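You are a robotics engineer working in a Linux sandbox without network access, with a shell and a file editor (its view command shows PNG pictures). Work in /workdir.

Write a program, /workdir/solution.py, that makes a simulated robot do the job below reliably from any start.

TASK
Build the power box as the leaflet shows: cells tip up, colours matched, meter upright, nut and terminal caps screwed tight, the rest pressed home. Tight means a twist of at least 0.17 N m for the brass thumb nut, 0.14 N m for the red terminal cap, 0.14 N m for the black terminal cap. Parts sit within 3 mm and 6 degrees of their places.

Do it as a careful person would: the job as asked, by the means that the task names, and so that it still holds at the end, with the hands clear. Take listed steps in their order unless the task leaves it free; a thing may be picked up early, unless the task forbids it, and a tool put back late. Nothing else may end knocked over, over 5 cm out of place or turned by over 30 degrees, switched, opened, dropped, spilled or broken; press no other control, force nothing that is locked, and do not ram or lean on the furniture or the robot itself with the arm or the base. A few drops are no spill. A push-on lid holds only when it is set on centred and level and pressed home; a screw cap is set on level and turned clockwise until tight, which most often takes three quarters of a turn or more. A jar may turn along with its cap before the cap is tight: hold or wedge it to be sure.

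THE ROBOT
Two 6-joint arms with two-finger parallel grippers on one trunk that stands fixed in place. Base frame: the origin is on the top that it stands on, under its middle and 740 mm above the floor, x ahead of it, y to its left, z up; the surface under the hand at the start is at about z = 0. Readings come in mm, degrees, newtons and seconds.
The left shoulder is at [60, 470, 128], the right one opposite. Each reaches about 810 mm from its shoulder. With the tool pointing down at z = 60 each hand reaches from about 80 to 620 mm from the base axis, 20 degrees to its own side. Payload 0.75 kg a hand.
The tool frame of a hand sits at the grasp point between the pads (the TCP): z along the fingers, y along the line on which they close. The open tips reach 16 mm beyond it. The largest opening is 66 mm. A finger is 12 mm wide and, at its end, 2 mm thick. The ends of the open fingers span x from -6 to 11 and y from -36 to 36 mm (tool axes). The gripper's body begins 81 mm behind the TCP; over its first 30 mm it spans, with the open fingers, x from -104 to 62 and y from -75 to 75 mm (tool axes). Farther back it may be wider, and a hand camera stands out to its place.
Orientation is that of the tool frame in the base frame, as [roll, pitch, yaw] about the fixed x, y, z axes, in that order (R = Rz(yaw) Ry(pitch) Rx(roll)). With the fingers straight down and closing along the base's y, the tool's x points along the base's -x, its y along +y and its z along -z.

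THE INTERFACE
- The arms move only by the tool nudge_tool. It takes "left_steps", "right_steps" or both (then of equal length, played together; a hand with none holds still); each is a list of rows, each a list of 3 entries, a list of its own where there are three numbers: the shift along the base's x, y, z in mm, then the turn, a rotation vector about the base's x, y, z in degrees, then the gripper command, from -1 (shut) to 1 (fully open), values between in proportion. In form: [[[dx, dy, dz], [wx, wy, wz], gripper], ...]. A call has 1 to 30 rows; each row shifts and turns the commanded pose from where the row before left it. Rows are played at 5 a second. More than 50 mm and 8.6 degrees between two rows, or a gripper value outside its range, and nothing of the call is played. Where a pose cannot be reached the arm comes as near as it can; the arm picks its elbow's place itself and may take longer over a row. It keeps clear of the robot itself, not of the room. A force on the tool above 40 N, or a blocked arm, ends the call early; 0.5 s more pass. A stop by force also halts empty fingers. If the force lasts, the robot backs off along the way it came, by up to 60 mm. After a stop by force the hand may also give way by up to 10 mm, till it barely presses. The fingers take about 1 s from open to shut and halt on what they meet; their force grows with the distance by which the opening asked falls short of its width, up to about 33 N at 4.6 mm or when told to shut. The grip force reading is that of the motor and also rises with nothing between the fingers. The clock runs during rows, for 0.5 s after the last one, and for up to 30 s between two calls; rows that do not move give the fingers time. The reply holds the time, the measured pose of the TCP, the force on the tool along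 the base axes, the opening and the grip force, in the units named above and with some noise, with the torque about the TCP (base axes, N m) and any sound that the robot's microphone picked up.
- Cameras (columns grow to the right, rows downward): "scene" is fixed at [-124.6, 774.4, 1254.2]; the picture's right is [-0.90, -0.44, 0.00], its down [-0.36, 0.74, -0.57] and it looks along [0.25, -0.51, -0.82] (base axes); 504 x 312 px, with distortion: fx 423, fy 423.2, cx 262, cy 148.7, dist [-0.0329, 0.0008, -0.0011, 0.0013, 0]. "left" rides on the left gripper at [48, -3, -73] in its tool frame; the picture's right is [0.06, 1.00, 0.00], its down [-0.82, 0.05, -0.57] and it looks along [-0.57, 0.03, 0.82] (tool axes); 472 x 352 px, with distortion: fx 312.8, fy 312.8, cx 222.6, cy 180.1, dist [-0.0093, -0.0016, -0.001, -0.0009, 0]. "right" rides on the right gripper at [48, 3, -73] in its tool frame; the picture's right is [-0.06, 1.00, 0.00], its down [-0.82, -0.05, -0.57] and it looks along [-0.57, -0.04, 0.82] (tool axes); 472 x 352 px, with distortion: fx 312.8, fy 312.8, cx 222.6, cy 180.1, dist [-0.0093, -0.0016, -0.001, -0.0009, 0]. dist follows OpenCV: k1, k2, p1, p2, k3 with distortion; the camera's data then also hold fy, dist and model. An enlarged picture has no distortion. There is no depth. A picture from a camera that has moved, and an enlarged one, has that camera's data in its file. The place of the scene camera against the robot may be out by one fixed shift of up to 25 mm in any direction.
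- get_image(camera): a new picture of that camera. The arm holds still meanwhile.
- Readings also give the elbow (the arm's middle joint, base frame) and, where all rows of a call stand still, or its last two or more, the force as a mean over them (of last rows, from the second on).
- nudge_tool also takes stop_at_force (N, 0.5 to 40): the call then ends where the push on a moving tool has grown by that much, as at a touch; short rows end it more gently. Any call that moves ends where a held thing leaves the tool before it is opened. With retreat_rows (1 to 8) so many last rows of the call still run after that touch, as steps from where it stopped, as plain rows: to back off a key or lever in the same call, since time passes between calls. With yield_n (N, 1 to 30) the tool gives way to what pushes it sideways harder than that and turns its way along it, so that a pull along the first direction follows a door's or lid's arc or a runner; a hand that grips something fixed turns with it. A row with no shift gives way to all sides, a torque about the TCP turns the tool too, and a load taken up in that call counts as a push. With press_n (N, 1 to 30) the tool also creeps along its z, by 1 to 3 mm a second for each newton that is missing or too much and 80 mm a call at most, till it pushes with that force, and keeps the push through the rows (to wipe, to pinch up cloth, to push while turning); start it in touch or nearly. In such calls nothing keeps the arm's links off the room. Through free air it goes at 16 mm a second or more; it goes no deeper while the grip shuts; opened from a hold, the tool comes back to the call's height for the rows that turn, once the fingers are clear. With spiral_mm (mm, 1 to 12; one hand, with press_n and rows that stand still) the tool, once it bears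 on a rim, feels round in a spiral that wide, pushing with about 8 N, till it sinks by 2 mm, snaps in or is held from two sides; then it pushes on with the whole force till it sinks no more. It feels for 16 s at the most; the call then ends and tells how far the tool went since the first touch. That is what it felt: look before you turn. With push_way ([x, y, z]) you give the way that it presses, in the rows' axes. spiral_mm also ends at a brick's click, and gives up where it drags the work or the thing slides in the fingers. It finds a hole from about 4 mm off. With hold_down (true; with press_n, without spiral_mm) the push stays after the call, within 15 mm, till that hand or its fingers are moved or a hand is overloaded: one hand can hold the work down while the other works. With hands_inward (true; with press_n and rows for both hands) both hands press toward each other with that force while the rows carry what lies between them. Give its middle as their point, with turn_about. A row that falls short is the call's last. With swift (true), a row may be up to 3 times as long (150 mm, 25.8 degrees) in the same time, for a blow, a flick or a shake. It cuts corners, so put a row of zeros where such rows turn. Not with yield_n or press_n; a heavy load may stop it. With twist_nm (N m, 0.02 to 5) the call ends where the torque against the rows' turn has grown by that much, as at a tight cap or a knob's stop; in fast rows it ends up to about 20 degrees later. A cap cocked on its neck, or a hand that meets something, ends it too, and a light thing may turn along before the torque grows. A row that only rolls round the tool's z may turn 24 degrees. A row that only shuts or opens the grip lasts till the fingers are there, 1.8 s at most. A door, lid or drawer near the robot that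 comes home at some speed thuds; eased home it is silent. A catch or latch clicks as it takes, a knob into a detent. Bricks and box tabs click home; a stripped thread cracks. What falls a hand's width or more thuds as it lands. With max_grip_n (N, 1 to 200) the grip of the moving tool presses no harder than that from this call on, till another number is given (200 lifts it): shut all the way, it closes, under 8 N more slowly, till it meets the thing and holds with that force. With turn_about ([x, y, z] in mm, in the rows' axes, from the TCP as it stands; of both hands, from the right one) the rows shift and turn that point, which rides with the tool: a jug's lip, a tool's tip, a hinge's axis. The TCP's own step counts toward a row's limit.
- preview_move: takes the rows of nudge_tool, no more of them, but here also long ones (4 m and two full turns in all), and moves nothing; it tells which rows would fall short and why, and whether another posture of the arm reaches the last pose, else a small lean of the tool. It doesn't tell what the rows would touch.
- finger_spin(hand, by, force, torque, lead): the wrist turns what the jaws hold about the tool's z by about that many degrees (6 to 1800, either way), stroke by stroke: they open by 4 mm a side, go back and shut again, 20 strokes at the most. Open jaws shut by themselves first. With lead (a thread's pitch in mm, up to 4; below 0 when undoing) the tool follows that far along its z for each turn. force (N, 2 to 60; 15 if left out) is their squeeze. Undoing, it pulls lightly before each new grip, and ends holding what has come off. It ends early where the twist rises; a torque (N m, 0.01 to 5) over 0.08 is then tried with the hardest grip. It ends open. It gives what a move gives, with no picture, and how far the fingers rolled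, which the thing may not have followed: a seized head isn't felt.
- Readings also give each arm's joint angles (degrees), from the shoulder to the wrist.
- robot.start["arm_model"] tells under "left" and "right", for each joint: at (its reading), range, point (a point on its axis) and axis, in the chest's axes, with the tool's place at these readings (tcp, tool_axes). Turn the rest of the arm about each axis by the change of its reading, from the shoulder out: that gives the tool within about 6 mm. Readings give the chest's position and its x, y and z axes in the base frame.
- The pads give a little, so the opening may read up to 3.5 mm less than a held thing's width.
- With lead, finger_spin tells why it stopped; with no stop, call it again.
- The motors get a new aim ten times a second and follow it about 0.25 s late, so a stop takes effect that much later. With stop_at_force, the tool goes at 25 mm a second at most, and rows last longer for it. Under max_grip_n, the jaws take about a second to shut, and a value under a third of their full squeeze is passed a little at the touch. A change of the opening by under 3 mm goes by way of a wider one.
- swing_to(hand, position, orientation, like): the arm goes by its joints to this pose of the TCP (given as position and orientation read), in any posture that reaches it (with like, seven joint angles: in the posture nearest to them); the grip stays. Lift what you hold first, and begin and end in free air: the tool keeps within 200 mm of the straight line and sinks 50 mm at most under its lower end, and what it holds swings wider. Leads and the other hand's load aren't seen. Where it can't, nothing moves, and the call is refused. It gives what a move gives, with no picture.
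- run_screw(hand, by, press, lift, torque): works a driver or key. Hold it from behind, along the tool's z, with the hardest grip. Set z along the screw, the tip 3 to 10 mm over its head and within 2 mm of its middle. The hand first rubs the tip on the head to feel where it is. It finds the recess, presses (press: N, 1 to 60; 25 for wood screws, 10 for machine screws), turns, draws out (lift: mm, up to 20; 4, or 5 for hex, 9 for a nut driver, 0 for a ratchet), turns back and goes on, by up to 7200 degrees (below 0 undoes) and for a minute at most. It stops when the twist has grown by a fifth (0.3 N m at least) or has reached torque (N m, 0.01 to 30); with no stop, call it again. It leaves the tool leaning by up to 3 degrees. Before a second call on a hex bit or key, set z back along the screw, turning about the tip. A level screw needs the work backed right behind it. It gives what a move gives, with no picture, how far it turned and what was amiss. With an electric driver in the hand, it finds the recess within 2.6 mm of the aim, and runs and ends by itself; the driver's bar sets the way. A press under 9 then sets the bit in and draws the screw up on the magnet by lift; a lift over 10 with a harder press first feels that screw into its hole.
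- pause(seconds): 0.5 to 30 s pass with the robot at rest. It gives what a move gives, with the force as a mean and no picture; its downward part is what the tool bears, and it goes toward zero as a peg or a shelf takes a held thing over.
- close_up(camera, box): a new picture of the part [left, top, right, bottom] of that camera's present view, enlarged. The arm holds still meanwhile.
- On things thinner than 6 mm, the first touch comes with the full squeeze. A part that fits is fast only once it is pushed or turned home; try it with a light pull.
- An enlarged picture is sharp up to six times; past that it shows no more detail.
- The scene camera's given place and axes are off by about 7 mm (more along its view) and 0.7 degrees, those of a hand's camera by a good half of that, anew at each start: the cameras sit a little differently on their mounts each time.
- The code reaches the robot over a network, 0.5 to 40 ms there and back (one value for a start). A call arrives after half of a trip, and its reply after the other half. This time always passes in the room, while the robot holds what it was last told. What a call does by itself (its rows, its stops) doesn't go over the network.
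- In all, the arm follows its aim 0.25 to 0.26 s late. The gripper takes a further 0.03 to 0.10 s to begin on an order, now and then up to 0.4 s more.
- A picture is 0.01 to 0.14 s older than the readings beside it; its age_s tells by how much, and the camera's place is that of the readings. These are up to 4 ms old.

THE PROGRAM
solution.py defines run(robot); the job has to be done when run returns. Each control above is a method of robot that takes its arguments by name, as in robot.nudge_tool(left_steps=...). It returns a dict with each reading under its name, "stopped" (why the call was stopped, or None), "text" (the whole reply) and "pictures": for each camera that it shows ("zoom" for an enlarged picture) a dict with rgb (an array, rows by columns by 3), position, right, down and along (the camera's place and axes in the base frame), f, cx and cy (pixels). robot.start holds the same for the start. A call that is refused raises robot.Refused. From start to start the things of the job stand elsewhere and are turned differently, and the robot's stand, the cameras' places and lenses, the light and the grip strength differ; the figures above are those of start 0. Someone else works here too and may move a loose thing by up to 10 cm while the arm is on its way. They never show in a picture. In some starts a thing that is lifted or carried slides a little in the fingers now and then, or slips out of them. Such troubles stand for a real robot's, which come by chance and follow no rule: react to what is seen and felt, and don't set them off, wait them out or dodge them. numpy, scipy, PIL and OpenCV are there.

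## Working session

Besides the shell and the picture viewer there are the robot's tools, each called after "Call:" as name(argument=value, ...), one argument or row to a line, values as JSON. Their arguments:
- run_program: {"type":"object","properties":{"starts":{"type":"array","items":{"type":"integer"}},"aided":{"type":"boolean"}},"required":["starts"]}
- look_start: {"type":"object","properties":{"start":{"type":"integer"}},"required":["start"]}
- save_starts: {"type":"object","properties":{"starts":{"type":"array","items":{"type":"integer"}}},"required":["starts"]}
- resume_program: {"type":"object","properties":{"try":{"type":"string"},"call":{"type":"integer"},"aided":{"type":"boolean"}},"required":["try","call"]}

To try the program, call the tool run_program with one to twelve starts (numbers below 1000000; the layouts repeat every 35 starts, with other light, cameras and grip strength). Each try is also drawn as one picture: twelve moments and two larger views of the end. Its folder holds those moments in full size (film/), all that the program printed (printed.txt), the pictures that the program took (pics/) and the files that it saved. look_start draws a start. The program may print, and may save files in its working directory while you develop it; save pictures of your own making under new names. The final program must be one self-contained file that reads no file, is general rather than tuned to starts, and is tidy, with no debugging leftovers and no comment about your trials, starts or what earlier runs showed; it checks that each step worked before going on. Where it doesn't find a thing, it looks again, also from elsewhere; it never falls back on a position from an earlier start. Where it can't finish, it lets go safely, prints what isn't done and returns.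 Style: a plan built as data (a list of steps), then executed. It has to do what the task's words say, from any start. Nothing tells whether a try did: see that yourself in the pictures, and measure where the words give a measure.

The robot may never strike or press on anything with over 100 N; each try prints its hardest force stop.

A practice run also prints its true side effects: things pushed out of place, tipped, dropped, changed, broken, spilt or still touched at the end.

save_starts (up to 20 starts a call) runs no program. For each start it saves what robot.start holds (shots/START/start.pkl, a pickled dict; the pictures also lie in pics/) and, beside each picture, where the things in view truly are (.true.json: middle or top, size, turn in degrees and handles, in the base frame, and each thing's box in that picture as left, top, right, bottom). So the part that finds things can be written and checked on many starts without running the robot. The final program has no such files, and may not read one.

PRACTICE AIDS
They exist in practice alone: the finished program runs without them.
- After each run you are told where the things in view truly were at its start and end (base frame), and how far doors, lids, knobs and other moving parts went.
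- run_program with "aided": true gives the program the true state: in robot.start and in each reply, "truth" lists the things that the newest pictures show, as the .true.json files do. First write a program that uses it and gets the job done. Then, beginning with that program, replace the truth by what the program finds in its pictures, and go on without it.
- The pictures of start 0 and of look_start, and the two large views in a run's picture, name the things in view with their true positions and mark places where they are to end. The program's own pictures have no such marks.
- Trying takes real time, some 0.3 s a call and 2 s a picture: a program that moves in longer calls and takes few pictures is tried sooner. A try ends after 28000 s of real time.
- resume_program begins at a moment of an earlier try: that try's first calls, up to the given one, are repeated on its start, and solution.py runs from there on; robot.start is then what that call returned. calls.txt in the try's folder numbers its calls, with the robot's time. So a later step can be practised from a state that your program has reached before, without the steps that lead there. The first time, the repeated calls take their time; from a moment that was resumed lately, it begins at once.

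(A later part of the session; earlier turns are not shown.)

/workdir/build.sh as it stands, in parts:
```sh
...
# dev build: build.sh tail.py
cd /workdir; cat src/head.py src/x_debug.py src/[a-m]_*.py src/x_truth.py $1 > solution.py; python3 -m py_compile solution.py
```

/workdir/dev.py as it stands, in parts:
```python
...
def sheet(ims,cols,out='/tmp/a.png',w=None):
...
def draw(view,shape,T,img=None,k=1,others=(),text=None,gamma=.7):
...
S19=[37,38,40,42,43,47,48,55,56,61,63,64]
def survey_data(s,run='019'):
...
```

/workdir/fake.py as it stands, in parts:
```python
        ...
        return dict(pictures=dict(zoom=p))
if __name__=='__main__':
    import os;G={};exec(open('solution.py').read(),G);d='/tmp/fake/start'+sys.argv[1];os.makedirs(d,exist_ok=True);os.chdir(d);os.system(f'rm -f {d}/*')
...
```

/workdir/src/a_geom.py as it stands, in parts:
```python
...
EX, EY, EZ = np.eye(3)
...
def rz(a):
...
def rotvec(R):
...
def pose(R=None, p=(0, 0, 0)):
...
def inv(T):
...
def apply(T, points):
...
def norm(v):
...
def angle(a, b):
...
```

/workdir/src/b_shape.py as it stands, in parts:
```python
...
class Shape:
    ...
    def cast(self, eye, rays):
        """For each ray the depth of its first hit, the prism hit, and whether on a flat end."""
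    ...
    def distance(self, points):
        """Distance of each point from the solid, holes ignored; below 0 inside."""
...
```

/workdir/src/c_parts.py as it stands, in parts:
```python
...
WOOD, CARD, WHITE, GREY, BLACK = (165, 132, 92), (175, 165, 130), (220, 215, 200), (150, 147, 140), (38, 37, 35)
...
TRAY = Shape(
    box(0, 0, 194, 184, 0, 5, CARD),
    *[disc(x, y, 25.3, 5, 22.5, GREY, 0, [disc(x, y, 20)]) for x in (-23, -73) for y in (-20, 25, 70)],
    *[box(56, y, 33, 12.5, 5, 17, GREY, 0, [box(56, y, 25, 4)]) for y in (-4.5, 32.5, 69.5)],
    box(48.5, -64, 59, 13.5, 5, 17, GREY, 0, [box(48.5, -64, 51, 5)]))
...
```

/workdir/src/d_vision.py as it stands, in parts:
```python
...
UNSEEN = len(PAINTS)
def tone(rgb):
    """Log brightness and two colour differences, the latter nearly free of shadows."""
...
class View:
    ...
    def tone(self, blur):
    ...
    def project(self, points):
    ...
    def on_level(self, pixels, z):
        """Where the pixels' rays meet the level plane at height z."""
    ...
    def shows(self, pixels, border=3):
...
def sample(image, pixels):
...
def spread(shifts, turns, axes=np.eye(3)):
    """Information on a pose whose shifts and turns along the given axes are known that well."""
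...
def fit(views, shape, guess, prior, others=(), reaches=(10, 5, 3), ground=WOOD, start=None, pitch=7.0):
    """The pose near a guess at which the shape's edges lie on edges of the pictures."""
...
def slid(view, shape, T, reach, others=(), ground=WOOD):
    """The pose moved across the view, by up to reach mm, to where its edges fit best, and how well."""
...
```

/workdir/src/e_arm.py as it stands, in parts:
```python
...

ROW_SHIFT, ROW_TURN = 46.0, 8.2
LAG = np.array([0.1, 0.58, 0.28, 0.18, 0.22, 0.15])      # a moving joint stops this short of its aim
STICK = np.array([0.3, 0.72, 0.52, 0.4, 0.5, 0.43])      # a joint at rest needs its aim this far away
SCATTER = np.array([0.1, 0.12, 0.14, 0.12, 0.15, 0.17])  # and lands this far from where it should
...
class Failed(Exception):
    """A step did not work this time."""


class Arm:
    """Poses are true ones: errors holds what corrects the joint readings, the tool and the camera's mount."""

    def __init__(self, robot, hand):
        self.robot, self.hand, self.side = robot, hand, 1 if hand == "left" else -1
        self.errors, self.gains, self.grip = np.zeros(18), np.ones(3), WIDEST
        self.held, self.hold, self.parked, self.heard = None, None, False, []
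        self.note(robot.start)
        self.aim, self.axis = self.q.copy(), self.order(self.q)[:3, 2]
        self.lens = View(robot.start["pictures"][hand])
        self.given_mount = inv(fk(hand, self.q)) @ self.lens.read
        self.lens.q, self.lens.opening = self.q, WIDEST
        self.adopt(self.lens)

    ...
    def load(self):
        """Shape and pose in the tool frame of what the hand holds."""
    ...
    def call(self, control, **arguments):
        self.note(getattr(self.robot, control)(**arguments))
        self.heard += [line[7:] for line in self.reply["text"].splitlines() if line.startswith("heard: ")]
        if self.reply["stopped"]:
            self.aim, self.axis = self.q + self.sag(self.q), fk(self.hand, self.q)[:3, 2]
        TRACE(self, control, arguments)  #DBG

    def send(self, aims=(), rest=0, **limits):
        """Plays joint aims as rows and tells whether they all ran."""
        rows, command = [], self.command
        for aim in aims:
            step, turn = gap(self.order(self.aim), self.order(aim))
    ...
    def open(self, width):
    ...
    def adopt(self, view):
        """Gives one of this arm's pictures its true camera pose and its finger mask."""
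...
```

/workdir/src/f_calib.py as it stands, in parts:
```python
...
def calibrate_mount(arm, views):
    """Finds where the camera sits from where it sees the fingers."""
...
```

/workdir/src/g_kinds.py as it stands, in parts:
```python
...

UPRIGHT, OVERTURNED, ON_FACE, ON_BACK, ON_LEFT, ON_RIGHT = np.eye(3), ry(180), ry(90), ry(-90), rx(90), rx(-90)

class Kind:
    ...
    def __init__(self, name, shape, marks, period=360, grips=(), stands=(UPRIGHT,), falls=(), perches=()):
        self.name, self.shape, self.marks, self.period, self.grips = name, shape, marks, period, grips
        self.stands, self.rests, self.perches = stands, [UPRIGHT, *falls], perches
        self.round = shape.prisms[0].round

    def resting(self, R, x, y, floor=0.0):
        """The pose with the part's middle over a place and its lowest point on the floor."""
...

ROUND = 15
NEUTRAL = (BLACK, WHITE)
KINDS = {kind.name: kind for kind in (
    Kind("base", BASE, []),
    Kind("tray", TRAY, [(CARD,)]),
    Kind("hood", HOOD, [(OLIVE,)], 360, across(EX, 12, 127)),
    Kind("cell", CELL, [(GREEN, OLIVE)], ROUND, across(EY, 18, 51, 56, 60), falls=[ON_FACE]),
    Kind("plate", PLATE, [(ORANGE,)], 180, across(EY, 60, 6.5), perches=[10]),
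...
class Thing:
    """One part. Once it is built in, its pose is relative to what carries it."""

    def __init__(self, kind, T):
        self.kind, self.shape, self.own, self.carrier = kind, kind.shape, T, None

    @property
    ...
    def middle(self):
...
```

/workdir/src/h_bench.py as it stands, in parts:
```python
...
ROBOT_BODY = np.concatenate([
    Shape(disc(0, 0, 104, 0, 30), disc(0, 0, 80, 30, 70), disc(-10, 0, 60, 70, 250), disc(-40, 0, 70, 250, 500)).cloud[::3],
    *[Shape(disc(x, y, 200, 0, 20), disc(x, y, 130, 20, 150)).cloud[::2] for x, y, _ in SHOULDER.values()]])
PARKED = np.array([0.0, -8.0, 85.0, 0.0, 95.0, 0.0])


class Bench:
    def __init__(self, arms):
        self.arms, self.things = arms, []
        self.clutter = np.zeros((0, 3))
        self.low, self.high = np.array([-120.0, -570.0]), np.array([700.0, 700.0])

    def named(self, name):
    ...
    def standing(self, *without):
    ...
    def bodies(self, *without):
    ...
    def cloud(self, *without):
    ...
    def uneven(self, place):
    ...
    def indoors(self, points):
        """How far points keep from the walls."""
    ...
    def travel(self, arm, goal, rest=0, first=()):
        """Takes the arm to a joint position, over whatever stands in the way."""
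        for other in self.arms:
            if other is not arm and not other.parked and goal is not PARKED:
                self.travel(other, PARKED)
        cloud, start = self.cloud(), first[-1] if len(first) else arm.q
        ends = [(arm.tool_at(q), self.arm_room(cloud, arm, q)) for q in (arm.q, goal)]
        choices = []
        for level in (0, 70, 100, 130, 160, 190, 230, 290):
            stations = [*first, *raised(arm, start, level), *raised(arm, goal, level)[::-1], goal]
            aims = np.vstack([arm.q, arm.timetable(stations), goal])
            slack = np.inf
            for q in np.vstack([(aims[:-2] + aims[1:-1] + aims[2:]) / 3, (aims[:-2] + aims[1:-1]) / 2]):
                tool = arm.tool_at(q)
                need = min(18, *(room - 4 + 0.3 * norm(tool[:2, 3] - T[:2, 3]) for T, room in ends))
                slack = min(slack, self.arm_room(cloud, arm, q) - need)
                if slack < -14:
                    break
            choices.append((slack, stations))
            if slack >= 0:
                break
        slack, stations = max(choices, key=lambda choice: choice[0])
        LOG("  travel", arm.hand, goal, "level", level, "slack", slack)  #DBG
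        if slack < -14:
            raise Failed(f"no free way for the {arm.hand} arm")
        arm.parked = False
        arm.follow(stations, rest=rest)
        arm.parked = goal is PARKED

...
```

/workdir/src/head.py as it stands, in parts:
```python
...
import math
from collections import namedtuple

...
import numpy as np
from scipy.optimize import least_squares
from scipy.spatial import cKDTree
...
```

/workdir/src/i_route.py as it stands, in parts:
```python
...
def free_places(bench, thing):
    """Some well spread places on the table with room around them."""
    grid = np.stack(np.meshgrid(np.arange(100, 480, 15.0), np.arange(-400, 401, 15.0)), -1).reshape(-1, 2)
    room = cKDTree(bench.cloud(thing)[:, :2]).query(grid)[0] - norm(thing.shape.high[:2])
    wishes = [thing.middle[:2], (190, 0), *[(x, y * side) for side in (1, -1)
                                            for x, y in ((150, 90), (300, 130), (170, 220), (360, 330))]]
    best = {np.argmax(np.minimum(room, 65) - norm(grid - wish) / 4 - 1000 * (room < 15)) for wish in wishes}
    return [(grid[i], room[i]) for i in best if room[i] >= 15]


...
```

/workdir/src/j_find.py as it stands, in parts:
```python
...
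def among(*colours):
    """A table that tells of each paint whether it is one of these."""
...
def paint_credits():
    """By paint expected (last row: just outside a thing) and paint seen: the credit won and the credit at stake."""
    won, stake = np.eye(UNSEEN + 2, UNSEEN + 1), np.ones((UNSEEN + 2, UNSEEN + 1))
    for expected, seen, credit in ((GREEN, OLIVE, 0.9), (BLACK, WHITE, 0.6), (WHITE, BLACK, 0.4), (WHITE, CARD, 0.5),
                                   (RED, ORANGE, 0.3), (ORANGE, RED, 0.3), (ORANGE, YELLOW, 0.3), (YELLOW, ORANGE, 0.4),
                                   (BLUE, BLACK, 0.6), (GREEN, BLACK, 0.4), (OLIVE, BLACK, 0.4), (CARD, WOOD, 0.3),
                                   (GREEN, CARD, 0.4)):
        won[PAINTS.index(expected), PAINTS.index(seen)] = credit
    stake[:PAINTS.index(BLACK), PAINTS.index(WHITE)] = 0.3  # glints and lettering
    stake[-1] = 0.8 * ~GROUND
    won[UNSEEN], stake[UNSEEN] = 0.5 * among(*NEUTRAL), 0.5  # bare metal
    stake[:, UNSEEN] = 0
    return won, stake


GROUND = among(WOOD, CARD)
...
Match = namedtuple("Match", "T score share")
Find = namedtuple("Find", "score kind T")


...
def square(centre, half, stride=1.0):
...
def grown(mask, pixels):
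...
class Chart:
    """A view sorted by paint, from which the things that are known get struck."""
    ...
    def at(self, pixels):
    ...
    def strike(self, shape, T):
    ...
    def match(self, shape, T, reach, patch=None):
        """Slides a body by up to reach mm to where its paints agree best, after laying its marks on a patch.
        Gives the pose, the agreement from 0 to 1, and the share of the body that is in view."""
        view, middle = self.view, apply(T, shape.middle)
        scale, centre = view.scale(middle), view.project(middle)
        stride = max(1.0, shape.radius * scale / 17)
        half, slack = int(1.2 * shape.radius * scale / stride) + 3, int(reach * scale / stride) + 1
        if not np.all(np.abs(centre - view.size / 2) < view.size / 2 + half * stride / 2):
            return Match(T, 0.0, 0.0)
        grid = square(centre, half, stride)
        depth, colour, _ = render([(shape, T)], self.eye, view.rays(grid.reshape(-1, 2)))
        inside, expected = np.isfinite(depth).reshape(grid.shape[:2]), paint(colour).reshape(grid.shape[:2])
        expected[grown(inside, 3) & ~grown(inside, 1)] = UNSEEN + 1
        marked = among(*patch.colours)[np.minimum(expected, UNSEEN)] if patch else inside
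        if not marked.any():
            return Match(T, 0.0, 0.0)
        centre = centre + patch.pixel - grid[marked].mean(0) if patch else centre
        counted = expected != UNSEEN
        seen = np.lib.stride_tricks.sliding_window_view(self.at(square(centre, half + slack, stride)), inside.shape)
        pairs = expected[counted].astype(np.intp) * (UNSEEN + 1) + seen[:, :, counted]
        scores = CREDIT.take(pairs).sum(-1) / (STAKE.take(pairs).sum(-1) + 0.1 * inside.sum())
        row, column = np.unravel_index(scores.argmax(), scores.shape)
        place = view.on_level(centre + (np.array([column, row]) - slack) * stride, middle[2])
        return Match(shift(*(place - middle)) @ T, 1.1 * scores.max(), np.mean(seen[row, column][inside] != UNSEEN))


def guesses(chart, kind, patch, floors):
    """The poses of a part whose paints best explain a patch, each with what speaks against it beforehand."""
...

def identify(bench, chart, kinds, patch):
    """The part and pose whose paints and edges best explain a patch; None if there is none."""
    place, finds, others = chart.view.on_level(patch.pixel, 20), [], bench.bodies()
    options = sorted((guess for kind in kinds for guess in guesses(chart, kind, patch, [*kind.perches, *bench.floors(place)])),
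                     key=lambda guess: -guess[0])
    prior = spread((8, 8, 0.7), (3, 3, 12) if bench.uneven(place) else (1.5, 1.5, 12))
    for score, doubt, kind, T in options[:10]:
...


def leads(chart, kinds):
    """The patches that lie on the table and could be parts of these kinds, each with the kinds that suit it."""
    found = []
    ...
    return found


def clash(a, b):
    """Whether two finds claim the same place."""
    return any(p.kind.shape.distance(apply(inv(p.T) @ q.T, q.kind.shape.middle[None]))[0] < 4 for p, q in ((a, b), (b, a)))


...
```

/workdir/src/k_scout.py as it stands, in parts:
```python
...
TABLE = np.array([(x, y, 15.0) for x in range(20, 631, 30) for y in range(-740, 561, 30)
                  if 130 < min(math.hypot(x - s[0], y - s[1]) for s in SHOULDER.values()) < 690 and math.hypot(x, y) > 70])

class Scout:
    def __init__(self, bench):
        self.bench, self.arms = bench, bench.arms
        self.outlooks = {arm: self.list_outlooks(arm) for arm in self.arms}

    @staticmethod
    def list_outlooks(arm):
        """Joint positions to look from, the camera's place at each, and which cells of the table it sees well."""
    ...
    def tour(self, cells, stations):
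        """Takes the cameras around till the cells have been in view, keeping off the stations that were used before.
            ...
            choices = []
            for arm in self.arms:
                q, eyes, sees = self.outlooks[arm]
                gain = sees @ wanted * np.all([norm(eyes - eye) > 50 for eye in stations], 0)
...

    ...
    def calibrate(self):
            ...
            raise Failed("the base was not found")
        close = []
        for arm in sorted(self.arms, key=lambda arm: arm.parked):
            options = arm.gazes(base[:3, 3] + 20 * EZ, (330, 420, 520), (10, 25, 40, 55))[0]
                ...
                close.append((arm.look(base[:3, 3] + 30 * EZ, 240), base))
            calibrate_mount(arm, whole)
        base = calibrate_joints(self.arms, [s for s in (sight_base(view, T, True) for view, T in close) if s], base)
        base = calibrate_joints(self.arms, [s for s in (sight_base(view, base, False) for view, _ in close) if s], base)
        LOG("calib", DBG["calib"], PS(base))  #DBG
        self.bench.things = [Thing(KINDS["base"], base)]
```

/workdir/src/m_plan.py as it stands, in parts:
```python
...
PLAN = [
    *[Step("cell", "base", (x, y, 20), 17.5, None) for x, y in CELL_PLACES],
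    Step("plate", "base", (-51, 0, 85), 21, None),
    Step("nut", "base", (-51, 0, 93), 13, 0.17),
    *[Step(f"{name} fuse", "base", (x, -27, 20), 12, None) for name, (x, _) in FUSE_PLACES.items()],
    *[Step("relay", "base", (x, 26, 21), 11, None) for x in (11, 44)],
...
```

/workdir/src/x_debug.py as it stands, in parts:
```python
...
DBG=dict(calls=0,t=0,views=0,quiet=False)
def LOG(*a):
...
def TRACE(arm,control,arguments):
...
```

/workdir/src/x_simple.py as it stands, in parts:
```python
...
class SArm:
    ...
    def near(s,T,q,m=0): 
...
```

```bash
cd /workdir; python3 - <<'E'
def sub(p,a,b,n=1):
    s=open(p).read();assert a in s,(p,a);open(p,'w').write(s.replace(a,b) if n==0 else s.replace(a,b,n))
# arm
sub('src/e_arm.py','''        self.held, self.hold, self.parked, self.heard = None, None, False, []
''','''        self.held, self.hold, self.bite, self.heard = None, None, 0.0, []
        self.home, self.parked = PARKED * [self.side, 1, 1, self.side, 1, self.side], False
''')
sub('src/e_arm.py','''ROW_SHIFT, ROW_TURN = 46.0, 8.2
''','''ROW_SHIFT, ROW_TURN = 46.0, 8.2
PARKED = np.array([0.0, -12, 95, -15, 90, 90])           # the left arm out of the way, its camera facing the work
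''')
sub('src/e_arm.py','''        TRACE(self, control, arguments)  #DBG
''','''        TRACE(self, control, arguments)  #DBG
        if self.held and (self.opening < self.bite - 5 or "left the tool" in (self.reply["stopped"] or "")):
            self.held.T = self.tool @ self.hold
            thing, self.held = self.held, None
            raise Lost(thing, "slipped out of the fingers")
''')
sub('src/e_arm.py','''    """A step did not work this time."""
''','''    """A step did not work this time."""


class Lost(Failed):
    """A thing is no longer where it was known to be."""

    def __init__(self, thing, how):
        super().__init__(f"the {thing.kind.name} {how}")
        self.thing = thing
''')
# bench
sub('src/h_bench.py','PARKED = np.array([0.0, -8.0, 85.0, 0.0, 95.0, 0.0])\n','')
sub('src/h_bench.py','''            if other is not arm and not other.parked and goal is not PARKED:
                self.travel(other, PARKED)''','''            if other is not arm and not other.parked and goal is not arm.home:
                self.travel(other, other.home)''')
sub('src/h_bench.py','arm.parked = goal is PARKED','arm.parked = goal is arm.home')
sub('src/h_bench.py','''        self.clutter = np.zeros((0, 3))
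''','''        self.clutter, self.doubtful = np.zeros((0, 3)), np.zeros((0, 3))
''')
sub('src/i_route.py','cKDTree(bench.cloud(thing)[:, :2])','cKDTree(np.vstack([bench.cloud(thing), bench.doubtful])[:, :2])')
sub('src/g_kinds.py','''    def __init__(self, kind, T):
        self.kind, self.shape, self.own, self.carrier = kind, kind.shape, T, None
''','''    def __init__(self, kind, T, score=1.0):
        self.kind, self.shape, self.own, self.carrier, self.score = kind, kind.shape, T, None, score
''')
s=open('src/j_find.py').read()
a=s.index('def identify');b=s.index('def leads')
s=s[:a]+'''def examine(bench, chart, kind, T, others, reach=4.0):
    """A part of this kind fitted near a pose, with a score for how well its paints and edges agree."""
    view, shape = chart.view, kind.shape
    prior = spread((8 + reach, 8 + reach, 0.7), (3, 3, 12) if bench.uneven(T[:3, 3]) else (1, 1, 12))
    found = fit([view], shape, T, prior, others, reaches=(10, 6, 3), start=slid(view, shape, T, reach, others)[0], pitch=5)
    if kind.dial and found.score > 0.2:
        T = dialled(view, kind, found.T)
        found = fit([view], shape, T, prior, others, reaches=(5, 3), pitch=5)
    paints = chart.match(shape, found.T, 0)
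    DBG.setdefault("alt", []).append((kind.name, found.T, paints.score, found.score, paints.share))  #DBG
    return Thing(kind, found.T, (0.4 * paints.score + 0.6 * found.score) * (0.45 + 0.55 * paints.share))


def dialled(view, kind, T):
    """The pose of a round part, turned till the marks on its face lie where the view shows them."""
    face = square(0, 14).reshape(-1, 2)
    face = np.column_stack([face, np.full(len(face), kind.shape.high[2])])[norm(face) < 14]
    marks = tone(kind.shape.colours[kind.shape.cast(1e4 * EZ, face - 1e4 * EZ)[1]])[:, 0]
    poses = [T @ pose(rz(turn)) for turn in np.arange(0, kind.period, 3) - kind.period / 2]
    pixels = view.project(np.array([apply(turned, face) for turned in poses]))
    light = np.ma.array(sample(view.tone(0.8)[..., 0], pixels), mask=~view.shows(pixels.reshape(-1, 2)))
    return poses[np.argmax(((light - light.mean(1)[:, None]) * (marks - marks.mean())).mean(1))]


def identify(bench, chart, kinds, patch, others):
    """The part and pose that best explain a patch; None if there is none."""
    floors = bench.floors(chart.view.on_level(patch.pixel, 20))
    options = sorted(((score - 0.04 * rank, *rest) for kind in kinds
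                      for rank, (score, *rest) in enumerate(guesses(chart, kind, patch, [*kind.perches, *floors]))),
                     key=lambda guess: -guess[0])
    things = []
    for score, doubt, kind, T in options[:10]:
        if score > max(0.3, options[0][0] - 0.33):
            things.append(examine(bench, chart, kind, T, others))
            things[-1].score -= doubt
    return max(things, key=lambda thing: thing.score, default=None)


'''+s[b:]
s=s.replace('Find = namedtuple("Find", "score kind T")\n','')
s=s.replace('''    """Whether two finds claim the same place."""
    return any(p.kind.shape.distance(apply(inv(p.T) @ q.T, q.kind.shape.middle[None]))[0] < 4 for p, q in ((a, b), (b, a)))''','''    """Whether two things claim the same place."""
    if (a.shape is TRAY) != (b.shape is TRAY):
        return False
    return any(np.all(np.abs(apply(inv(p.T), q.middle) - p.shape.middle) < p.shape.high - p.shape.middle + 4)
               for p, q in ((a, b), (b, a)))''')
s=s.replace("half, slack = int(1.2 * shape.radius * scale / stride) + 3,","half, slack = int(1.2 * shape.radius * scale / stride) + 5,").replace("expected[grown(inside, 3) & ~grown(inside, 1)]","expected[grown(inside, 5) & ~grown(inside, 1)]").replace("stake[-1] = 0.8 * ~GROUND","stake[-1] = 0.6 * ~GROUND")
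open('src/j_find.py','w').write(s)
sub('src/g_kinds.py','''        self.round = shape.prisms[0].round
''','''        self.round = shape.prisms[0].round
        self.dial = self.round and period > ROUND
''')
sub('src/g_kinds.py','ROUND = 15\nNEUTRAL','NEUTRAL')
sub('src/g_kinds.py','UPRIGHT, OVERTURNED, ON_FACE','ROUND = 15\nUPRIGHT, OVERTURNED, ON_FACE')

s=open('src/k_scout.py').read()
s=s.replace('''

class Scout:
    def __init__(self, bench):
        self.bench, self.arms = bench, bench.arms
        self.outlooks = {arm: self.list_outlooks(arm) for arm in self.arms}
''','''MAP_STEP = 8
MAP = np.moveaxis(np.mgrid[-80:780:MAP_STEP, -900:760:MAP_STEP, :1][..., 0], 0, -1).astype(float)
SMALL = [kind for kind in KINDS.values() if kind.shape.radius < 100]
SURE, LIKELY, PLAUSIBLE = 0.63, 0.5, 0.42


class Scout:
    """Keeps the bench's list of things up to date. Stock tells how many there are of each kind."""

    def __init__(self, bench, stock):
        self.bench, self.arms, self.stock = bench, bench.arms, stock
        self.outlooks = {arm: self.list_outlooks(arm) for arm in self.arms}
        self.seen, self.wood, self.card, self.explained = np.zeros((4, *MAP.shape[:2]), bool)
        self.refuted = []
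''')
s=s.replace('''            for arm in self.arms:
                q, eyes''','''            for arm in (arm for arm in self.arms if not arm.held):
                q, eyes''')
s=s.replace('''            calibrate_mount(arm, whole)
''','''            calibrate_mount(arm, whole)
            views += whole
''').replace("        close = []\n","        close, views = [], []\n")
s=s.replace('''        self.bench.things = [Thing(KINDS["base"], base)]
''','''        self.bench.things = [Thing(KINDS["base"], base)]
        for view in views:
            self.map_ground(view.arm.adopt(view))

    def map_ground(self, view):
        paints = Chart(view).at(view.project(MAP))
        self.seen |= paints != UNSEEN
        self.wood |= among(WOOD)[paints]
        self.card |= among(CARD)[paints]

    def map_clutter(self):
        """Takes the table's ends for walls, and what else hides the table for heaps as steep as a propped leaflet."""
        bench = self.bench
        known = np.vstack([ROBOT_BODY] + [apply(T, shape.cloud) for shape, T in bench.bodies()])
        self.explained |= cKDTree(known[:, :2]).query(MAP[..., :2], distance_upper_bound=16)[0] < 16
        regions = ndimage.label(ndimage.binary_opening(self.wood))[0]
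        table = regions == np.bincount(regions[regions > 0]).argmax()
        bench.low[1], bench.high[0] = min(MAP[table, 1].min(), -570), max(MAP[table, 0].max(), 650)
        beyond = ~ndimage.binary_fill_holes(table | self.explained)
        covered = ~table & ~self.explained & (beyond | ~self.card)
        covered = covered[tuple(ndimage.distance_transform_edt(~self.seen, return_indices=True)[1])]
        covered = ndimage.binary_opening(covered, np.ones((2, 2)))
        height = 2.5 * MAP_STEP * ndimage.distance_transform_edt(covered)
        bench.clutter = (MAP + height[..., None] * EZ)[covered & (height < 290) & (MAP[..., 0] > 0) & (bench.indoors(MAP) > 0)]
        bench.doubtful = MAP[~table]

    def ranked(self, name):
        """The things of a kind that are most likely the real ones."""
        return sorted(self.bench.named(name), key=lambda thing: -thing.score)[:self.stock.get(name, 4)]

    def certain(self):
        return [(thing.shape, thing.T) for thing in self.bench.standing()
                if thing.score >= (SURE if thing.kind in SMALL else PLAUSIBLE) and thing in self.ranked(thing.kind.name)]

    def enter(self, thing):
        """Lists a thing that was seen, unless a better sighting claims its place."""
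        if thing:
            thing.score -= 0.08 * sum(other.kind is thing.kind and clash(other, thing) for other in self.refuted)
            rivals = [other for other in self.bench.standing() if clash(other, thing)]
            weight = {other: other.score + (other.kind not in SMALL) for other in [thing, *rivals]}
            if thing.score >= PLAUSIBLE and max(weight, key=weight.get) is thing:
                self.bench.things = [other for other in self.bench.things if other not in rivals] + [thing]

    def scan(self, view):
        """Lists what a view shows. Small parts are told apart in enlarged pictures."""
        bench, tried = self.bench, []
        self.map_ground(view)
        for kind in (KINDS["hood"], KINDS["tray"]):
            if not any(thing.score > 0.9 for thing in bench.named(kind.name)):
                known = [body for body in self.certain() if body[0] is not kind.shape]
                chart = Chart(view, known)
                for patch, kinds in leads(chart, [kind]):
                    self.enter(identify(bench, chart, kinds, patch, known))

        def fresh(chart):
            for patch, kinds in leads(chart, SMALL):
                place = chart.view.on_level(patch.pixel, 20)
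                if chart.at(patch.pixel[None, None])[0, 0] != UNSEEN and not any(
                        colours == patch.colours and norm(place - other) < 12 for colours, other in tried):
                    yield patch, kinds, place

        for _, _, centre in fresh(Chart(view, self.certain())):
            chart = Chart(view.arm.look(centre, 140), self.certain())
            for patch, kinds, place in fresh(chart):
                tried.append((patch.colours, place))
                thing = identify(bench, chart, kinds, patch, self.certain())
                self.enter(thing)
                if thing and thing.score >= SURE:
                    chart.strike(thing.shape, thing.T)

    def survey(self, names, near=None):
        """Looks around, first near a place if one is given, till all parts of these kinds have been seen."""
        def complete(level):
            return all(sum(thing.score >= level for thing in self.bench.named(name)) >= self.stock[name] for name in names)

        stations, everywhere = [], np.ones(len(TABLE), bool)
        rounds = [] if near is None else [norm(TABLE[:, :2] - near[:2]) < reach for reach in (120, 120, 220)]
        for cells in rounds + [everywhere] * 3:
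            for view in self.tour(cells, stations):
                self.scan(view)
                if near is not None and complete(SURE):
                    break
            if complete(LIKELY):
                break
        self.bench.things = [thing for thing in self.bench.things if thing in self.ranked(thing.kind.name) or thing.score >= SURE]
        self.map_clutter()
        LOG("survey", len(stations), ["%s %.2f %d,%d%s" % (t.kind.name, t.score, *t.middle[:2], " lying" * int(t.T[2, 2] < .9)) for t in self.bench.things if t.score < 1])  #DBG
''')
open('src/k_scout.py','w').write(s)
sub('src/head.py','from collections import namedtuple','from collections import Counter, namedtuple')
sub('src/head.py','from scipy.optimize','from scipy import ndimage\nfrom scipy.optimize')
E
cat > det.py <<'E'
# offline survey on run 019's pictures: zooms are taken from the recorded ones where they fit, else enlarged from the full view
from dev import *
def detect(s):
    base,V,T=survey_data(s);t0=time.time();bench=Bench([]);bench.things=[Thing(KINDS['base'],base)];S=Scout(bench,Counter(p.part for p in PLAN)+Counter(['base','tray']));n=[0]
    for v,Z in V:
        def look(p,span):
            n[0]+=1;z=min(Z,key=lambda z:norm(z.project(p)-z.size/2),default=None)
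            return z if z and norm(z.project(p)-z.size/2)<110 else v
        v.arm.look=look;S.scan(v)
    S.tour=lambda *a:[];S.survey(S.stock)
    out=[];left=list(T)
    for f in bench.things:
        t=min(T,key=lambda t:norm(t.middle-f.middle));d=norm(t.middle-f.middle)
        if d<14 and t.kind is f.kind:
            if t in left: left.remove(t)
            a=angle(t.T[:3,2],f.T[:3,2]) if f.kind.period==15 else min(norm(rotvec(inv(t.T)@f.T@pose(rz(k)))) for k in range(0,360,f.kind.period))
            if d>6 or a>10 or f.score<.5: out.append('%s %.2f !!d%.0f a%.0f'%(f.kind.name,f.score,d,a))
        elif d<14 or f.score<.55 or f not in S.ranked(f.kind.name): out.append('%s %.2f @%d,%d%s%s'%(f.kind.name.upper(),f.score,*f.middle[:2],' lying' if f.T[2,2]<.9 else '',' !!is '+t.kind.name if d<14 else ''))
    print(s,'%.0fs'%(time.time()-t0),n,'; '.join(out)+''.join(' !!MISSED %s %d,%d'%(t.kind.name,*t.middle[:2]) for t in left),'short',dict(S.stock-Counter(t.kind.name for t in bench.things)),bench.low,bench.high,flush=True)
    im=np.zeros((186,340,3),np.uint8)
    for p in sorted(bench.cloud().tolist(),key=lambda p:p[2]): cv2.circle(im,(int((800-p[1])/5),int((800-p[0])/5)),1,(0,90,160),-1)
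    for p in bench.clutter: cv2.circle(im,(int((800-p[1])/5),int((800-p[0])/5)),1,(255,255-min(255,p[2]),0),-1)
    cv2.putText(im,str(s),(3,180),0,.5,(255,255,255),1);np.save(f'/tmp/map{s}.npy',im)
if __name__=='__main__':
    for s in sys.argv[1:]: detect(int(s))
E
(./py det.py 37 38 40 42 43 47 & ./py det.py 48 55 56 61 63 64; wait); ./py -c "
from dev import *
sheet([np.load(f'/tmp/map{s}.npy') for s in S19],4)"
```

```text
37 17s [37] red fuse 0.70 !!d2 a175 !!MISSED cell 232,-92 !!MISSED nut 118,-41 short {'cell': 1, 'nut': 1} [-120. -636.] [736. 700.]
48 19s [30] red fuse 0.79 !!d1 a175; yellow fuse 0.59 !!d1 a69 !!MISSED cell 42,190 short {'cell': 1} [-120. -636.] [736. 700.]
38 13s [27]  short {} [-120. -588.] [728. 700.]
55 25s [39] cell 0.70 !!d2 a90; cell 0.71 !!d2 a90; cell 0.68 !!d4 a91; NUT 0.70 @451,574 !!MISSED relay 478,263 short {'relay': 1} [-120. -636.] [736. 700.]
40 16s [38] cell 0.76 !!d2 a90 !!MISSED cell 55,201 short {'cell': 1} [-120. -692.] [696. 700.]
42 17s [36] yellow fuse 0.46 !!d1 a2; hood 0.43 !!d3 a0 short {} [-120. -836.] [728. 700.]
56 24s [38] relay 0.78 !!d3 a91 !!MISSED cell 513,298 short {'cell': 1} [-120. -636.] [720. 700.]
43 15s [30] charger 0.64 !!d5 a60; cell 0.73 !!d3 a90; NUT 0.73 @447,624 !!MISSED cell 342,359 short {'cell': 1} [-120. -588.] [736. 700.]
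61 10s [33] cell 0.68 !!d6 a1; cell 0.75 !!d6 a91; BLACK CAP 0.46 @324,-338 lying !!MISSED relay 485,154 short {'relay': 1} [-120. -636.] [736. 700.]
47 15s [33] cell 0.67 !!d2 a90; cell 0.76 !!d2 a90 !!MISSED blue fuse 357,328 short {'blue fuse': 1} [-120. -636.] [744. 700.]
63 18s [42] charger 0.77 !!d7 a130 short {} [-120. -588.] [688. 700.]
64 25s [50] METER 0.71 @228,270 lying !!is yellow fuse; YELLOW FUSE 0.45 @359,505 lying; nut 0.50 !!d2 a180 !!MISSED yellow fuse 226,269 !!MISSED charger 417,78 short {'charger': 1} [-120. -684.] [736. 700.]
```

View /tmp/a.png

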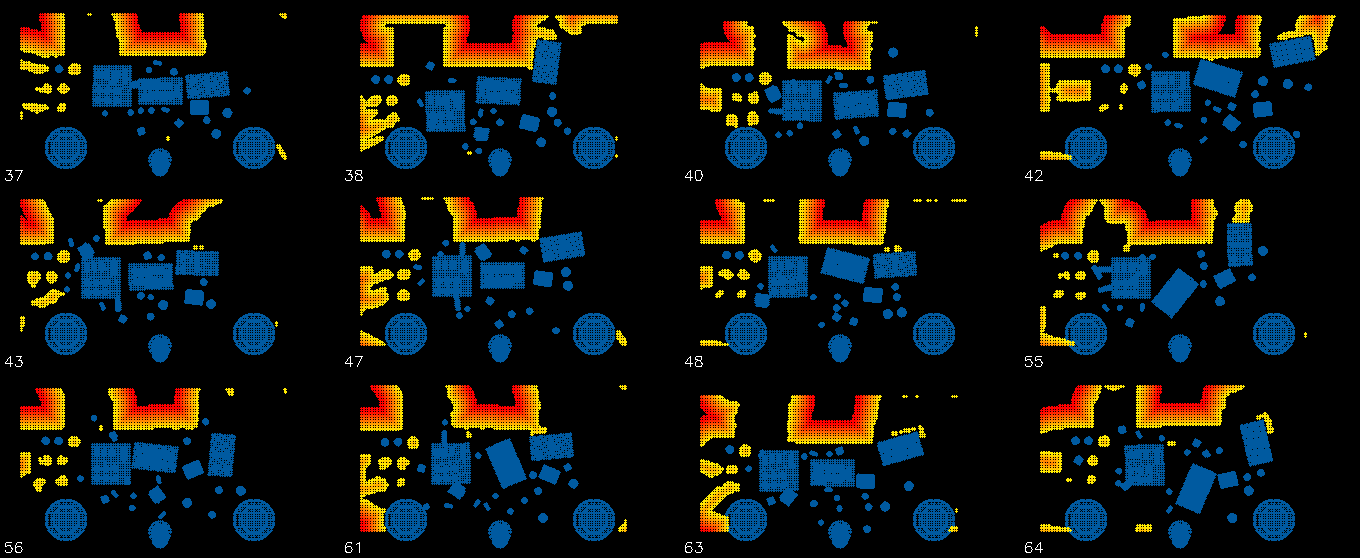

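```bash
cd /workdir; cat > detshow.py <<'E'
from dev import *
ims=[]
for a in sys.argv[1:]:
    s,*r=a.split(':');c=np.array([*map(float,r[:2]),10]);base,V,T=survey_data(int(s));bench=Bench([]);bench.things=[Thing(KINDS['base'],base)]
    Z=[z for v,Z in V for z in [min(Z+[v],key=lambda z:norm(z.project(c)-z.size/2)*(z.f>400)+170*(z.f<400))] if z.shows(z.project(c)[None])[0]]
    for v in Z[:int(r[2]) if r[2:] else 3]:
        ch=Chart(v);L=leads(ch,SMALL);DBG['alt']=[]
        F=[f for p,k in L if norm(v.on_level(p.pixel,10)-c)<25 for f in [identify(bench,ch,k,p,[])] if f];f=max(F,key=lambda f:f.score,default=None)
        im=draw(v,None,None)
        if f: draw(v,f.shape,f.T,im)
        im=cv2.getRectSubPix(im,(230,230),tuple(map(float,v.project(c))))
        for i,t in enumerate([f'{s}:{v.number} f{v.f:.0f}']+['%s %s %.2f %.2f %.1f'%(x[0],'up' if x[1][2,2]>.7 else 'ly' if x[1][2,2]>-.7 else 'dn',*x[2:]) for x in sorted(DBG['alt'],key=lambda x:-x[2]*.4-x[3]*.6)[:3]]): cv2.putText(im,t,(2,12+13*i),0,.42,(255,255,0),1,cv2.LINE_AA)
        ims.append(im)
sheet(ims,6)
E
./py detshow.py 55:451:574 43:447:624 64:228:270 56:513:298 43:342:359 47:357:328 61:324:-338
```

```text
(no output)
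```

View /tmp/a.png

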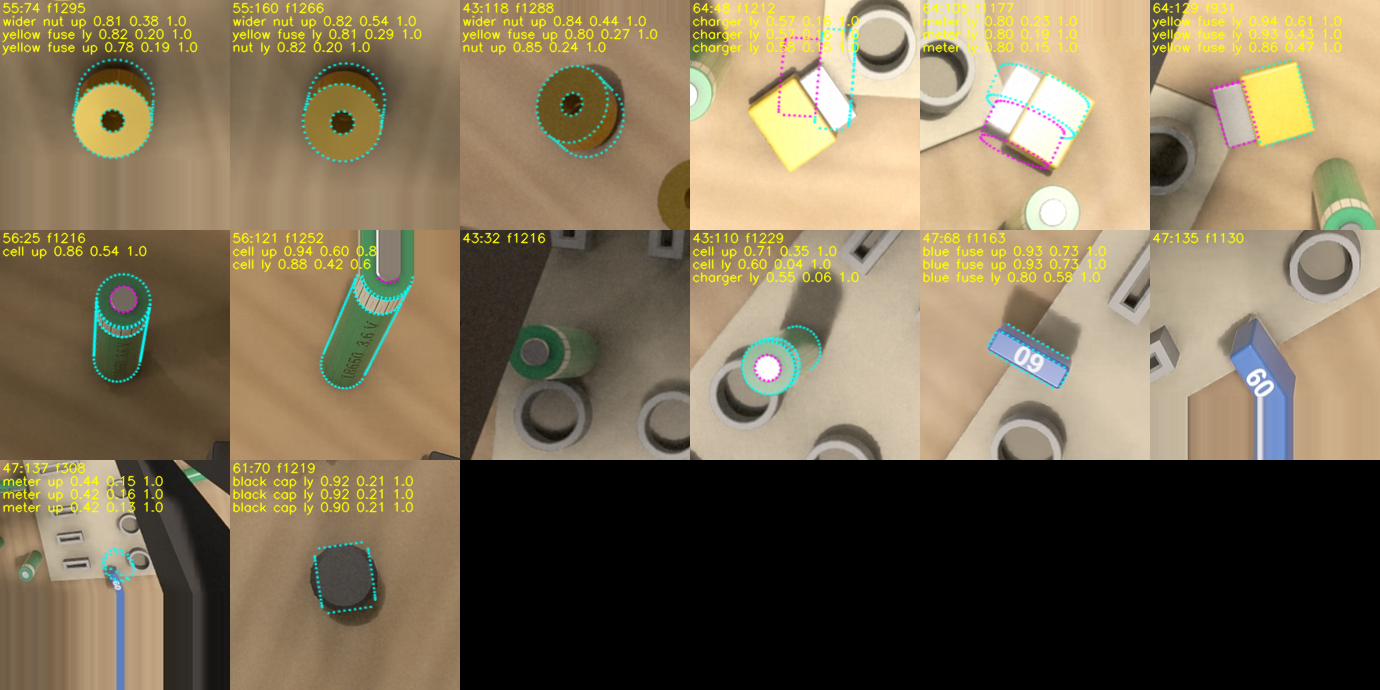

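```bash
cd /workdir; sed -n '/^def run/,$p' runs/017_start3/solution.py; W=150 ./lg 017_start3 . | tail -42; cat runs/017_start3/printed.txt | tail -5 | cut -c1-600; grep -h "sight view" runs/014_*/log.txt | awk '{print $6}' | sort -n | awk '{a[NR]=$1}END{for(i=1;i<=20;i++)printf "%s ",a[int(NR*i/20)];print ""}'
```

```text
def run(robot):
    B=dev_resume(robot,'014_start3',215);a=B.arms[1];a.grip=0
    T0=a.tool;T0=pose(swing(T0[:3,2],-EZ)@T0[:3,:3],T0[:3,3])
    a.open(32);a.aim=a.q.copy();a.send([a.q-np.eye(6)[1]*1],stop_at_force=.5)
    a.settle(T0,.6,1,.5)
    q0=a.q.copy()
    for i in range(7):
        a.grip=31;a.roll(-165-a.q[5]) if i==0 else (a.open(31),a.roll(-165-a.q[5]))
        q=a.joints_for(shift(z=-.9*i-2)@T0);q[5]=a.aim[5];a.send([q+LAG*[0,1,0,0,0,0]]);a.open(0)
        a.roll(330 if i<6 else 150);LOG('q',a.q,a.aim-a.q)
    TELL(a,'nut','base')
    for i in range(36):
        a.roll(3);LOG('q',a.q[5],a.aim[5]-a.q[5])
        if i%3==2: TELL(a,'nut','base')
        if a.opening<10: break
  68  311.0       > r{1} [343.37 -43.35 111.22] F [-0.6  0.2  2.2] M [-0.11, 0.2, 0.03] w 23.9 21.0  
  68  311.0 q 41.59 0.62
  69  311.7       > r{1} [343.34 -43.35 111.2 ] F [0.  0.4 2.9] M [-0.11, 0.2, 0.02] w 23.9 21.2  
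  69  311.7 q 44.51 0.69
  70  312.4       > r{1} [343.33 -43.35 111.2 ] F [-0.8 -2.5  2.1] M [-0.03, 0.12, 0.03] w 23.9 20.7  
  70  312.4 q 47.82 0.38
  71  312.4   TELL [('x base', [346.0, 4.0, 53.0], 87.0, 0, [0.0, 106.0]), ('mb nut', [344.0, -47.0, 100.0], 28.0, 0, [93.0, 108.0])]
  72  313.1       > r{1} [343.29 -43.28 111.21] F [ -6.9 -10.3  -0.7] M [0.34, -0.25, 0.12] w 23.9 20.4  
  72  313.1 q 50.69 0.52
  73  313.9       > r{1} [343.18 -43.26 111.13] F [-1.6 -2.4  2.7] M [-0.13, 0.15, 0.03] w 23.9 20.7  
  73  313.9 q 53.85 0.35
  74  314.6       > r{1} [343.26 -43.26 111.12] F [-1.3 -0.2  2.4] M [-0.17, 0.2, 0.03] w 23.9 21.0  
  74  314.6 q 56.66 0.54
  75  314.6   TELL [('x base', [346.0, 4.0, 53.0], 87.0, 0, [0.0, 106.0]), ('mb nut', [344.0, -47.0, 100.0], 19.0, 0, [93.0, 108.0])]
  76  315.3       > r{1} [343.25 -43.25 111.12] F [-0.5  0.2  3.5] M [-0.24, 0.22, 0.03] w 23.9 20.4  
  76  315.3 q 59.56 0.65
  77  316.0       > r{1} [343.23 -43.24 111.13] F [ -7.3 -10.9   0.3] M [0.18, -0.17, 0.13] w 23.9 21.6  
  77  316.0 q 62.73 0.47
  78  316.7       > r{1} [343.21 -43.24 111.11] F [ -7.  -10.    0.5] M [0.27, -0.09, 0.08] w 23.9 21.2  
  78  316.7 q 65.56 0.64
  79  316.7   TELL [('x base', [346.0, 4.0, 53.0], 87.0, 0, [0.0, 106.0]), ('mb nut', [344.0, -47.0, 100.0], 10.0, 0, [93.0, 108.0])]
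  80  317.5       > r{1} [343.09 -43.23 111.09] F [-3.1 -6.5 -0.2] M [0.0, -0.1, 0.13] w 23.9 21.1  
  80  317.5 q 68.5 0.71
  81  318.2       > r{1} [343.08 -43.22 111.09] F [ -6.2 -12.1  -0.2] M [0.15, -0.24, 0.11] w 23.9 21.3  
  81  318.2 q 71.49 0.72
  82  319.0       > r{1} [343.06 -43.21 111.09] F [ -8.2 -12.3  -0.3] M [0.17, -0.18, 0.1] w 23.9 21.0  
  82  319.0 q 74.37 0.83
  83  319.0   TELL [('x base', [346.0, 4.0, 53.0], 87.0, 0, [0.0, 106.0]), ('mb nut', [344.0, -47.0, 100.0], 2.0, 0, [93.0, 108.0])]
  84  319.7       > r{1} [343.05 -43.19 111.08] F [ -7.2 -11.8   0.1] M [0.4, -0.06, 0.09] w 23.9 21.3  
  84  319.7 q 77.47 0.74
  85  320.4       > r{1} [343.03 -43.2  111.15] F [-5.  -9.4  0.7] M [0.14, -0.2, 0.15] w 23.9 21.3  
  85  320.4 q 80.51 0.69
  86  321.1       > r{1} [343.02 -43.17 111.17] F [ -7.7 -11.8   0.1] M [0.2, -0.2, 0.13] w 23.9 21.0  
  86  321.1 q 83.47 0.74
  87  321.1   TELL [('x base', [346.0, 4.0, 53.0], 87.0, 0, [0.0, 106.0]), ('mb nut', [344.0, -47.0, 100.0], -7.0, 0, [93.0, 108.0])]
  88  321.8       > r{1} [343.01 -43.17 111.05] F [ -7.7 -12.1  -0.1] M [0.28, -0.26, 0.13] w 23.9 21.0  
  88  321.8 q 86.28 0.92
  89  322.5       > r{1} [343.   -43.14 111.06] F [ -6.3 -10.6   0. ] M [0.2, -0.2, 0.16] w 23.9 21.3  
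  89  322.5 q 89.35 0.86
  90  323.2       > r{1} [342.99 -43.13 111.06] F [ -7.7 -10.1  -0.6] M [0.18, -0.23, 0.18] w 23.9 20.9  
  90  323.2 q 92.32 0.88
  91  323.2   TELL [('x base', [346.0, 4.0, 53.0], 87.0, 0, [0.0, 106.0]), ('mb nut', [344.0, -47.0, 100.0], -16.0, 0, [93.0, 108.0])]
0.0 0.28 0.46 0.55 0.58 0.61 0.61 0.62 0.63 0.64 0.65 0.66 0.66 0.67 0.67 0.68 0.69 0.7 0.72 0.8 
```

```bash
cd /workdir; W=130 ./lg 017_start3 . | head -44 | grep -v "w 3[01]" ; sed -n '/^def run/,$p' runs/016_start3/solution.py;  W=260 ./lg 016_start3 . | tail -14
```

```text
   1  228.7       > r{1} [342.79 -44.33 116.99] F [-0.6 -0.4  2.2] M [0.1, -0.04, 0.05] w 32.3 0.0  
   2  229.6       > r{1, 'stop_at_force': 0.5} [342.48 -45.11 115.29] F [5.9 9.2 2.3] M [-0.24, 0.23, -0.03] w 32.3 0.1 STOP stopp
  11  237.6       > r{1} [344.01 -41.81 119.98] F [-5.2 -8.3  1. ] M [0.19, -0.14, 0.05] w 23.6 21.3  
  12  241.1       > r{15} [343.44 -41.75 118.17] F [ -8.3 -13.3   0.1] M [0.38, -0.02, 0.04] w 23.6 21.2  
  12  241.1 q [ 58.32  34.81  60.02  -5.61  86.61 164.4 ] [-0.21 -0.74  2.56  0.44 -2.62  0.45]
  16  247.1       > r{1} [343.11 -42.56 117.55] F [-2.9 -3.4  2.2] M [0.09, -0.03, -0.01] w 23.6 21.2  
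  17  250.7       > r{15} [343.1  -42.94 116.23] F [ -8.2 -16.4  -0.5] M [0.27, -0.23, 0.05] w 23.6 20.5  
  17  250.7 q [ 58.33  34.99  60.09  -5.74  86.86 164.59] [-0.21 -0.9   2.63  0.57 -3.03  0.62]
  21  256.7       > r{1} [343.93 -42.17 116.56] F [-1.8 -1.5  4.2] M [0.0, 0.09, 0.02] w 23.9 21.4  
  22  260.2       > r{15} [343.33 -42.37 115.32] F [-5.8 -9.6 -0.1] M [0.28, -0.24, 0.06] w 23.9 21.4  
  22  260.2 q [ 58.36  34.62  60.89  -5.78  85.8  164.72] [-0.24 -0.5   1.96  0.6  -2.12  0.62]
  26  266.3       > r{1} [343.74 -42.15 115.4 ] F [-1.7 -3.   3. ] M [0.17, -0.07, -0.02] w 23.9 20.9  
  27  269.8       > r{15} [343.24 -42.24 114.16] F [ -7.9 -12.6  -1.1] M [0.3, -0.19, 0.07] w 23.9 21.4  
  27  269.8 q [ 58.33  34.96  60.53  -5.66  86.17 164.76] [-0.21 -0.82  2.45  0.49 -2.65  0.55]
  31  275.8       > r{1} [343.74 -42.46 114.57] F [-0.7  1.1  4.3] M [-0.06, 0.11, -0.05] w 23.9 21.2  
  32  279.4       > r{15} [343.44 -42.54 112.96] F [-0.5 -1.6  1.7] M [-0.04, -0.01, 0.01] w 23.9 20.7  
  32  279.4 q [ 58.29  34.95  60.78  -5.66  85.93 164.74] [-0.18 -0.79  2.34  0.49 -2.57  0.66]
  36  285.5       > r{1} [343.22 -42.56 113.94] F [-4.4 -7.6  1.7] M [0.17, -0.18, 0.01] w 23.9 20.3  
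  37  289.0       > r{15} [342.93 -43.13 112.55] F [ -9.6 -14.7  -0.8] M [0.33, -0.18, 0.04] w 23.9 21.1  
  37  289.0 q [ 58.3   34.79  61.14  -5.66  85.75 164.97] [-0.19 -0.6   2.11  0.48 -2.55  0.49]
  41  295.4       > r{1} [343.66 -42.06 112.17] F [1.  0.4 3.1] M [-0.03, 0.08, 0.05] w 23.9 21.0  
  42  297.3       > r{7} [343.52 -43.62 111.29] F [5.1 8.4 7.3] M [-0.28, 0.15, 0.01] w 23.9 21.1  
  42  297.3 q [ 57.87  33.91  62.88  -4.56  83.78 -15.78] [ 0.25  0.3   0.49 -0.61 -0.72  0.98]
  43  297.3   TELL [('x base', [346.0, 4.0, 53.0], 87.0, 0, [0.0, 106.0]), ('mb nut', [344.0, -47.0, 101.0], 93.0, 0, [93.0, 108.0
def run(robot):
    B=dev_resume(robot,'014_start3',215);a=B.arms[1];a.grip=0
    T0=a.tool;T0=pose(swing(T0[:3,2],-EZ)@T0[:3,:3],T0[:3,3])
    a.open(32);a.aim=a.q.copy();a.send([a.q-np.eye(6)[1]*1],stop_at_force=.5)
    a.settle(T0,.6,1,.5)
    q0=a.q.copy()
    for i in range(10):
        a.grip=31;a.roll(-165-a.q[5]) if i==0 else (a.open(31),a.roll(-165-a.q[5]));a.open(0)
        q=a.joints_for(shift(z=-.9*i)@T0);q[5]=a.aim[5];a.send([q])
        ok=a.roll(330,twist_nm=.12);LOG('q',a.q,a.aim-a.q);TELL(a,'nut','base')
        if not ok: break
    a.open(31);a.roll(-100-a.q[5]);a.open(0)
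    for i in range(24):
        a.roll(2);LOG('q',a.q[5],a.aim[5]-a.q[5])
        if i%4==3: TELL(a,'nut','base')
  70  320.1       > r{1} [331.38 -33.51 123.08] F [ -9.1 -15.   -3.7] M [0.22, -0.26, 0.06] w 0.0 15.9  
  70  320.1 q -62.52 0.58
  71  320.8       > r{1} [331.29 -33.42 123.1 ] F [ -9.3 -15.7  -3.3] M [0.19, -0.23, 0.07] w 0.0 16.4  
  71  320.8 q -60.56 0.61
  72  320.8   TELL [('x base', [359.0, 13.0, 53.0], 90.0, 0, [0.0, 106.0]), ('mb nut', [358.0, -38.0, 100.0], -42.0, 0, [93.0, 108.0])]
  73  321.5       > r{1} [331.39 -33.23 120.89] F [-0.3  0.3 -0.2] M [0.03, -0.05, 0.0] w 0.0 16.2  
  73  321.5 q -58.62 0.67
  74  322.3       > r{1} [331.69 -33.35 120.88] F [0.2 1.6 0.4] M [-0.05, -0.04, 0.05] w 0.0 16.4  
  74  322.3 q -56.55 0.6
  75  323.1       > r{1} [331.9  -33.26 120.5 ] F [4.6 8.5 3.2] M [-0.27, 0.13, -0.03] w 0.0 16.3  
  75  323.1 q -54.39 0.44
  76  323.8       > r{1} [331.58 -33.66 120.51] F [-1.3 -1.8 -1.6] M [0.21, -0.29, 0.07] w 0.0 16.2  
  76  323.8 q -52.71 0.76
  77  323.8   TELL [('x base', [359.0, 13.0, 53.0], 90.0, 0, [0.0, 106.0]), ('mb nut', [358.0, -38.0, 100.0], -42.0, 0, [93.0, 108.0])]
```

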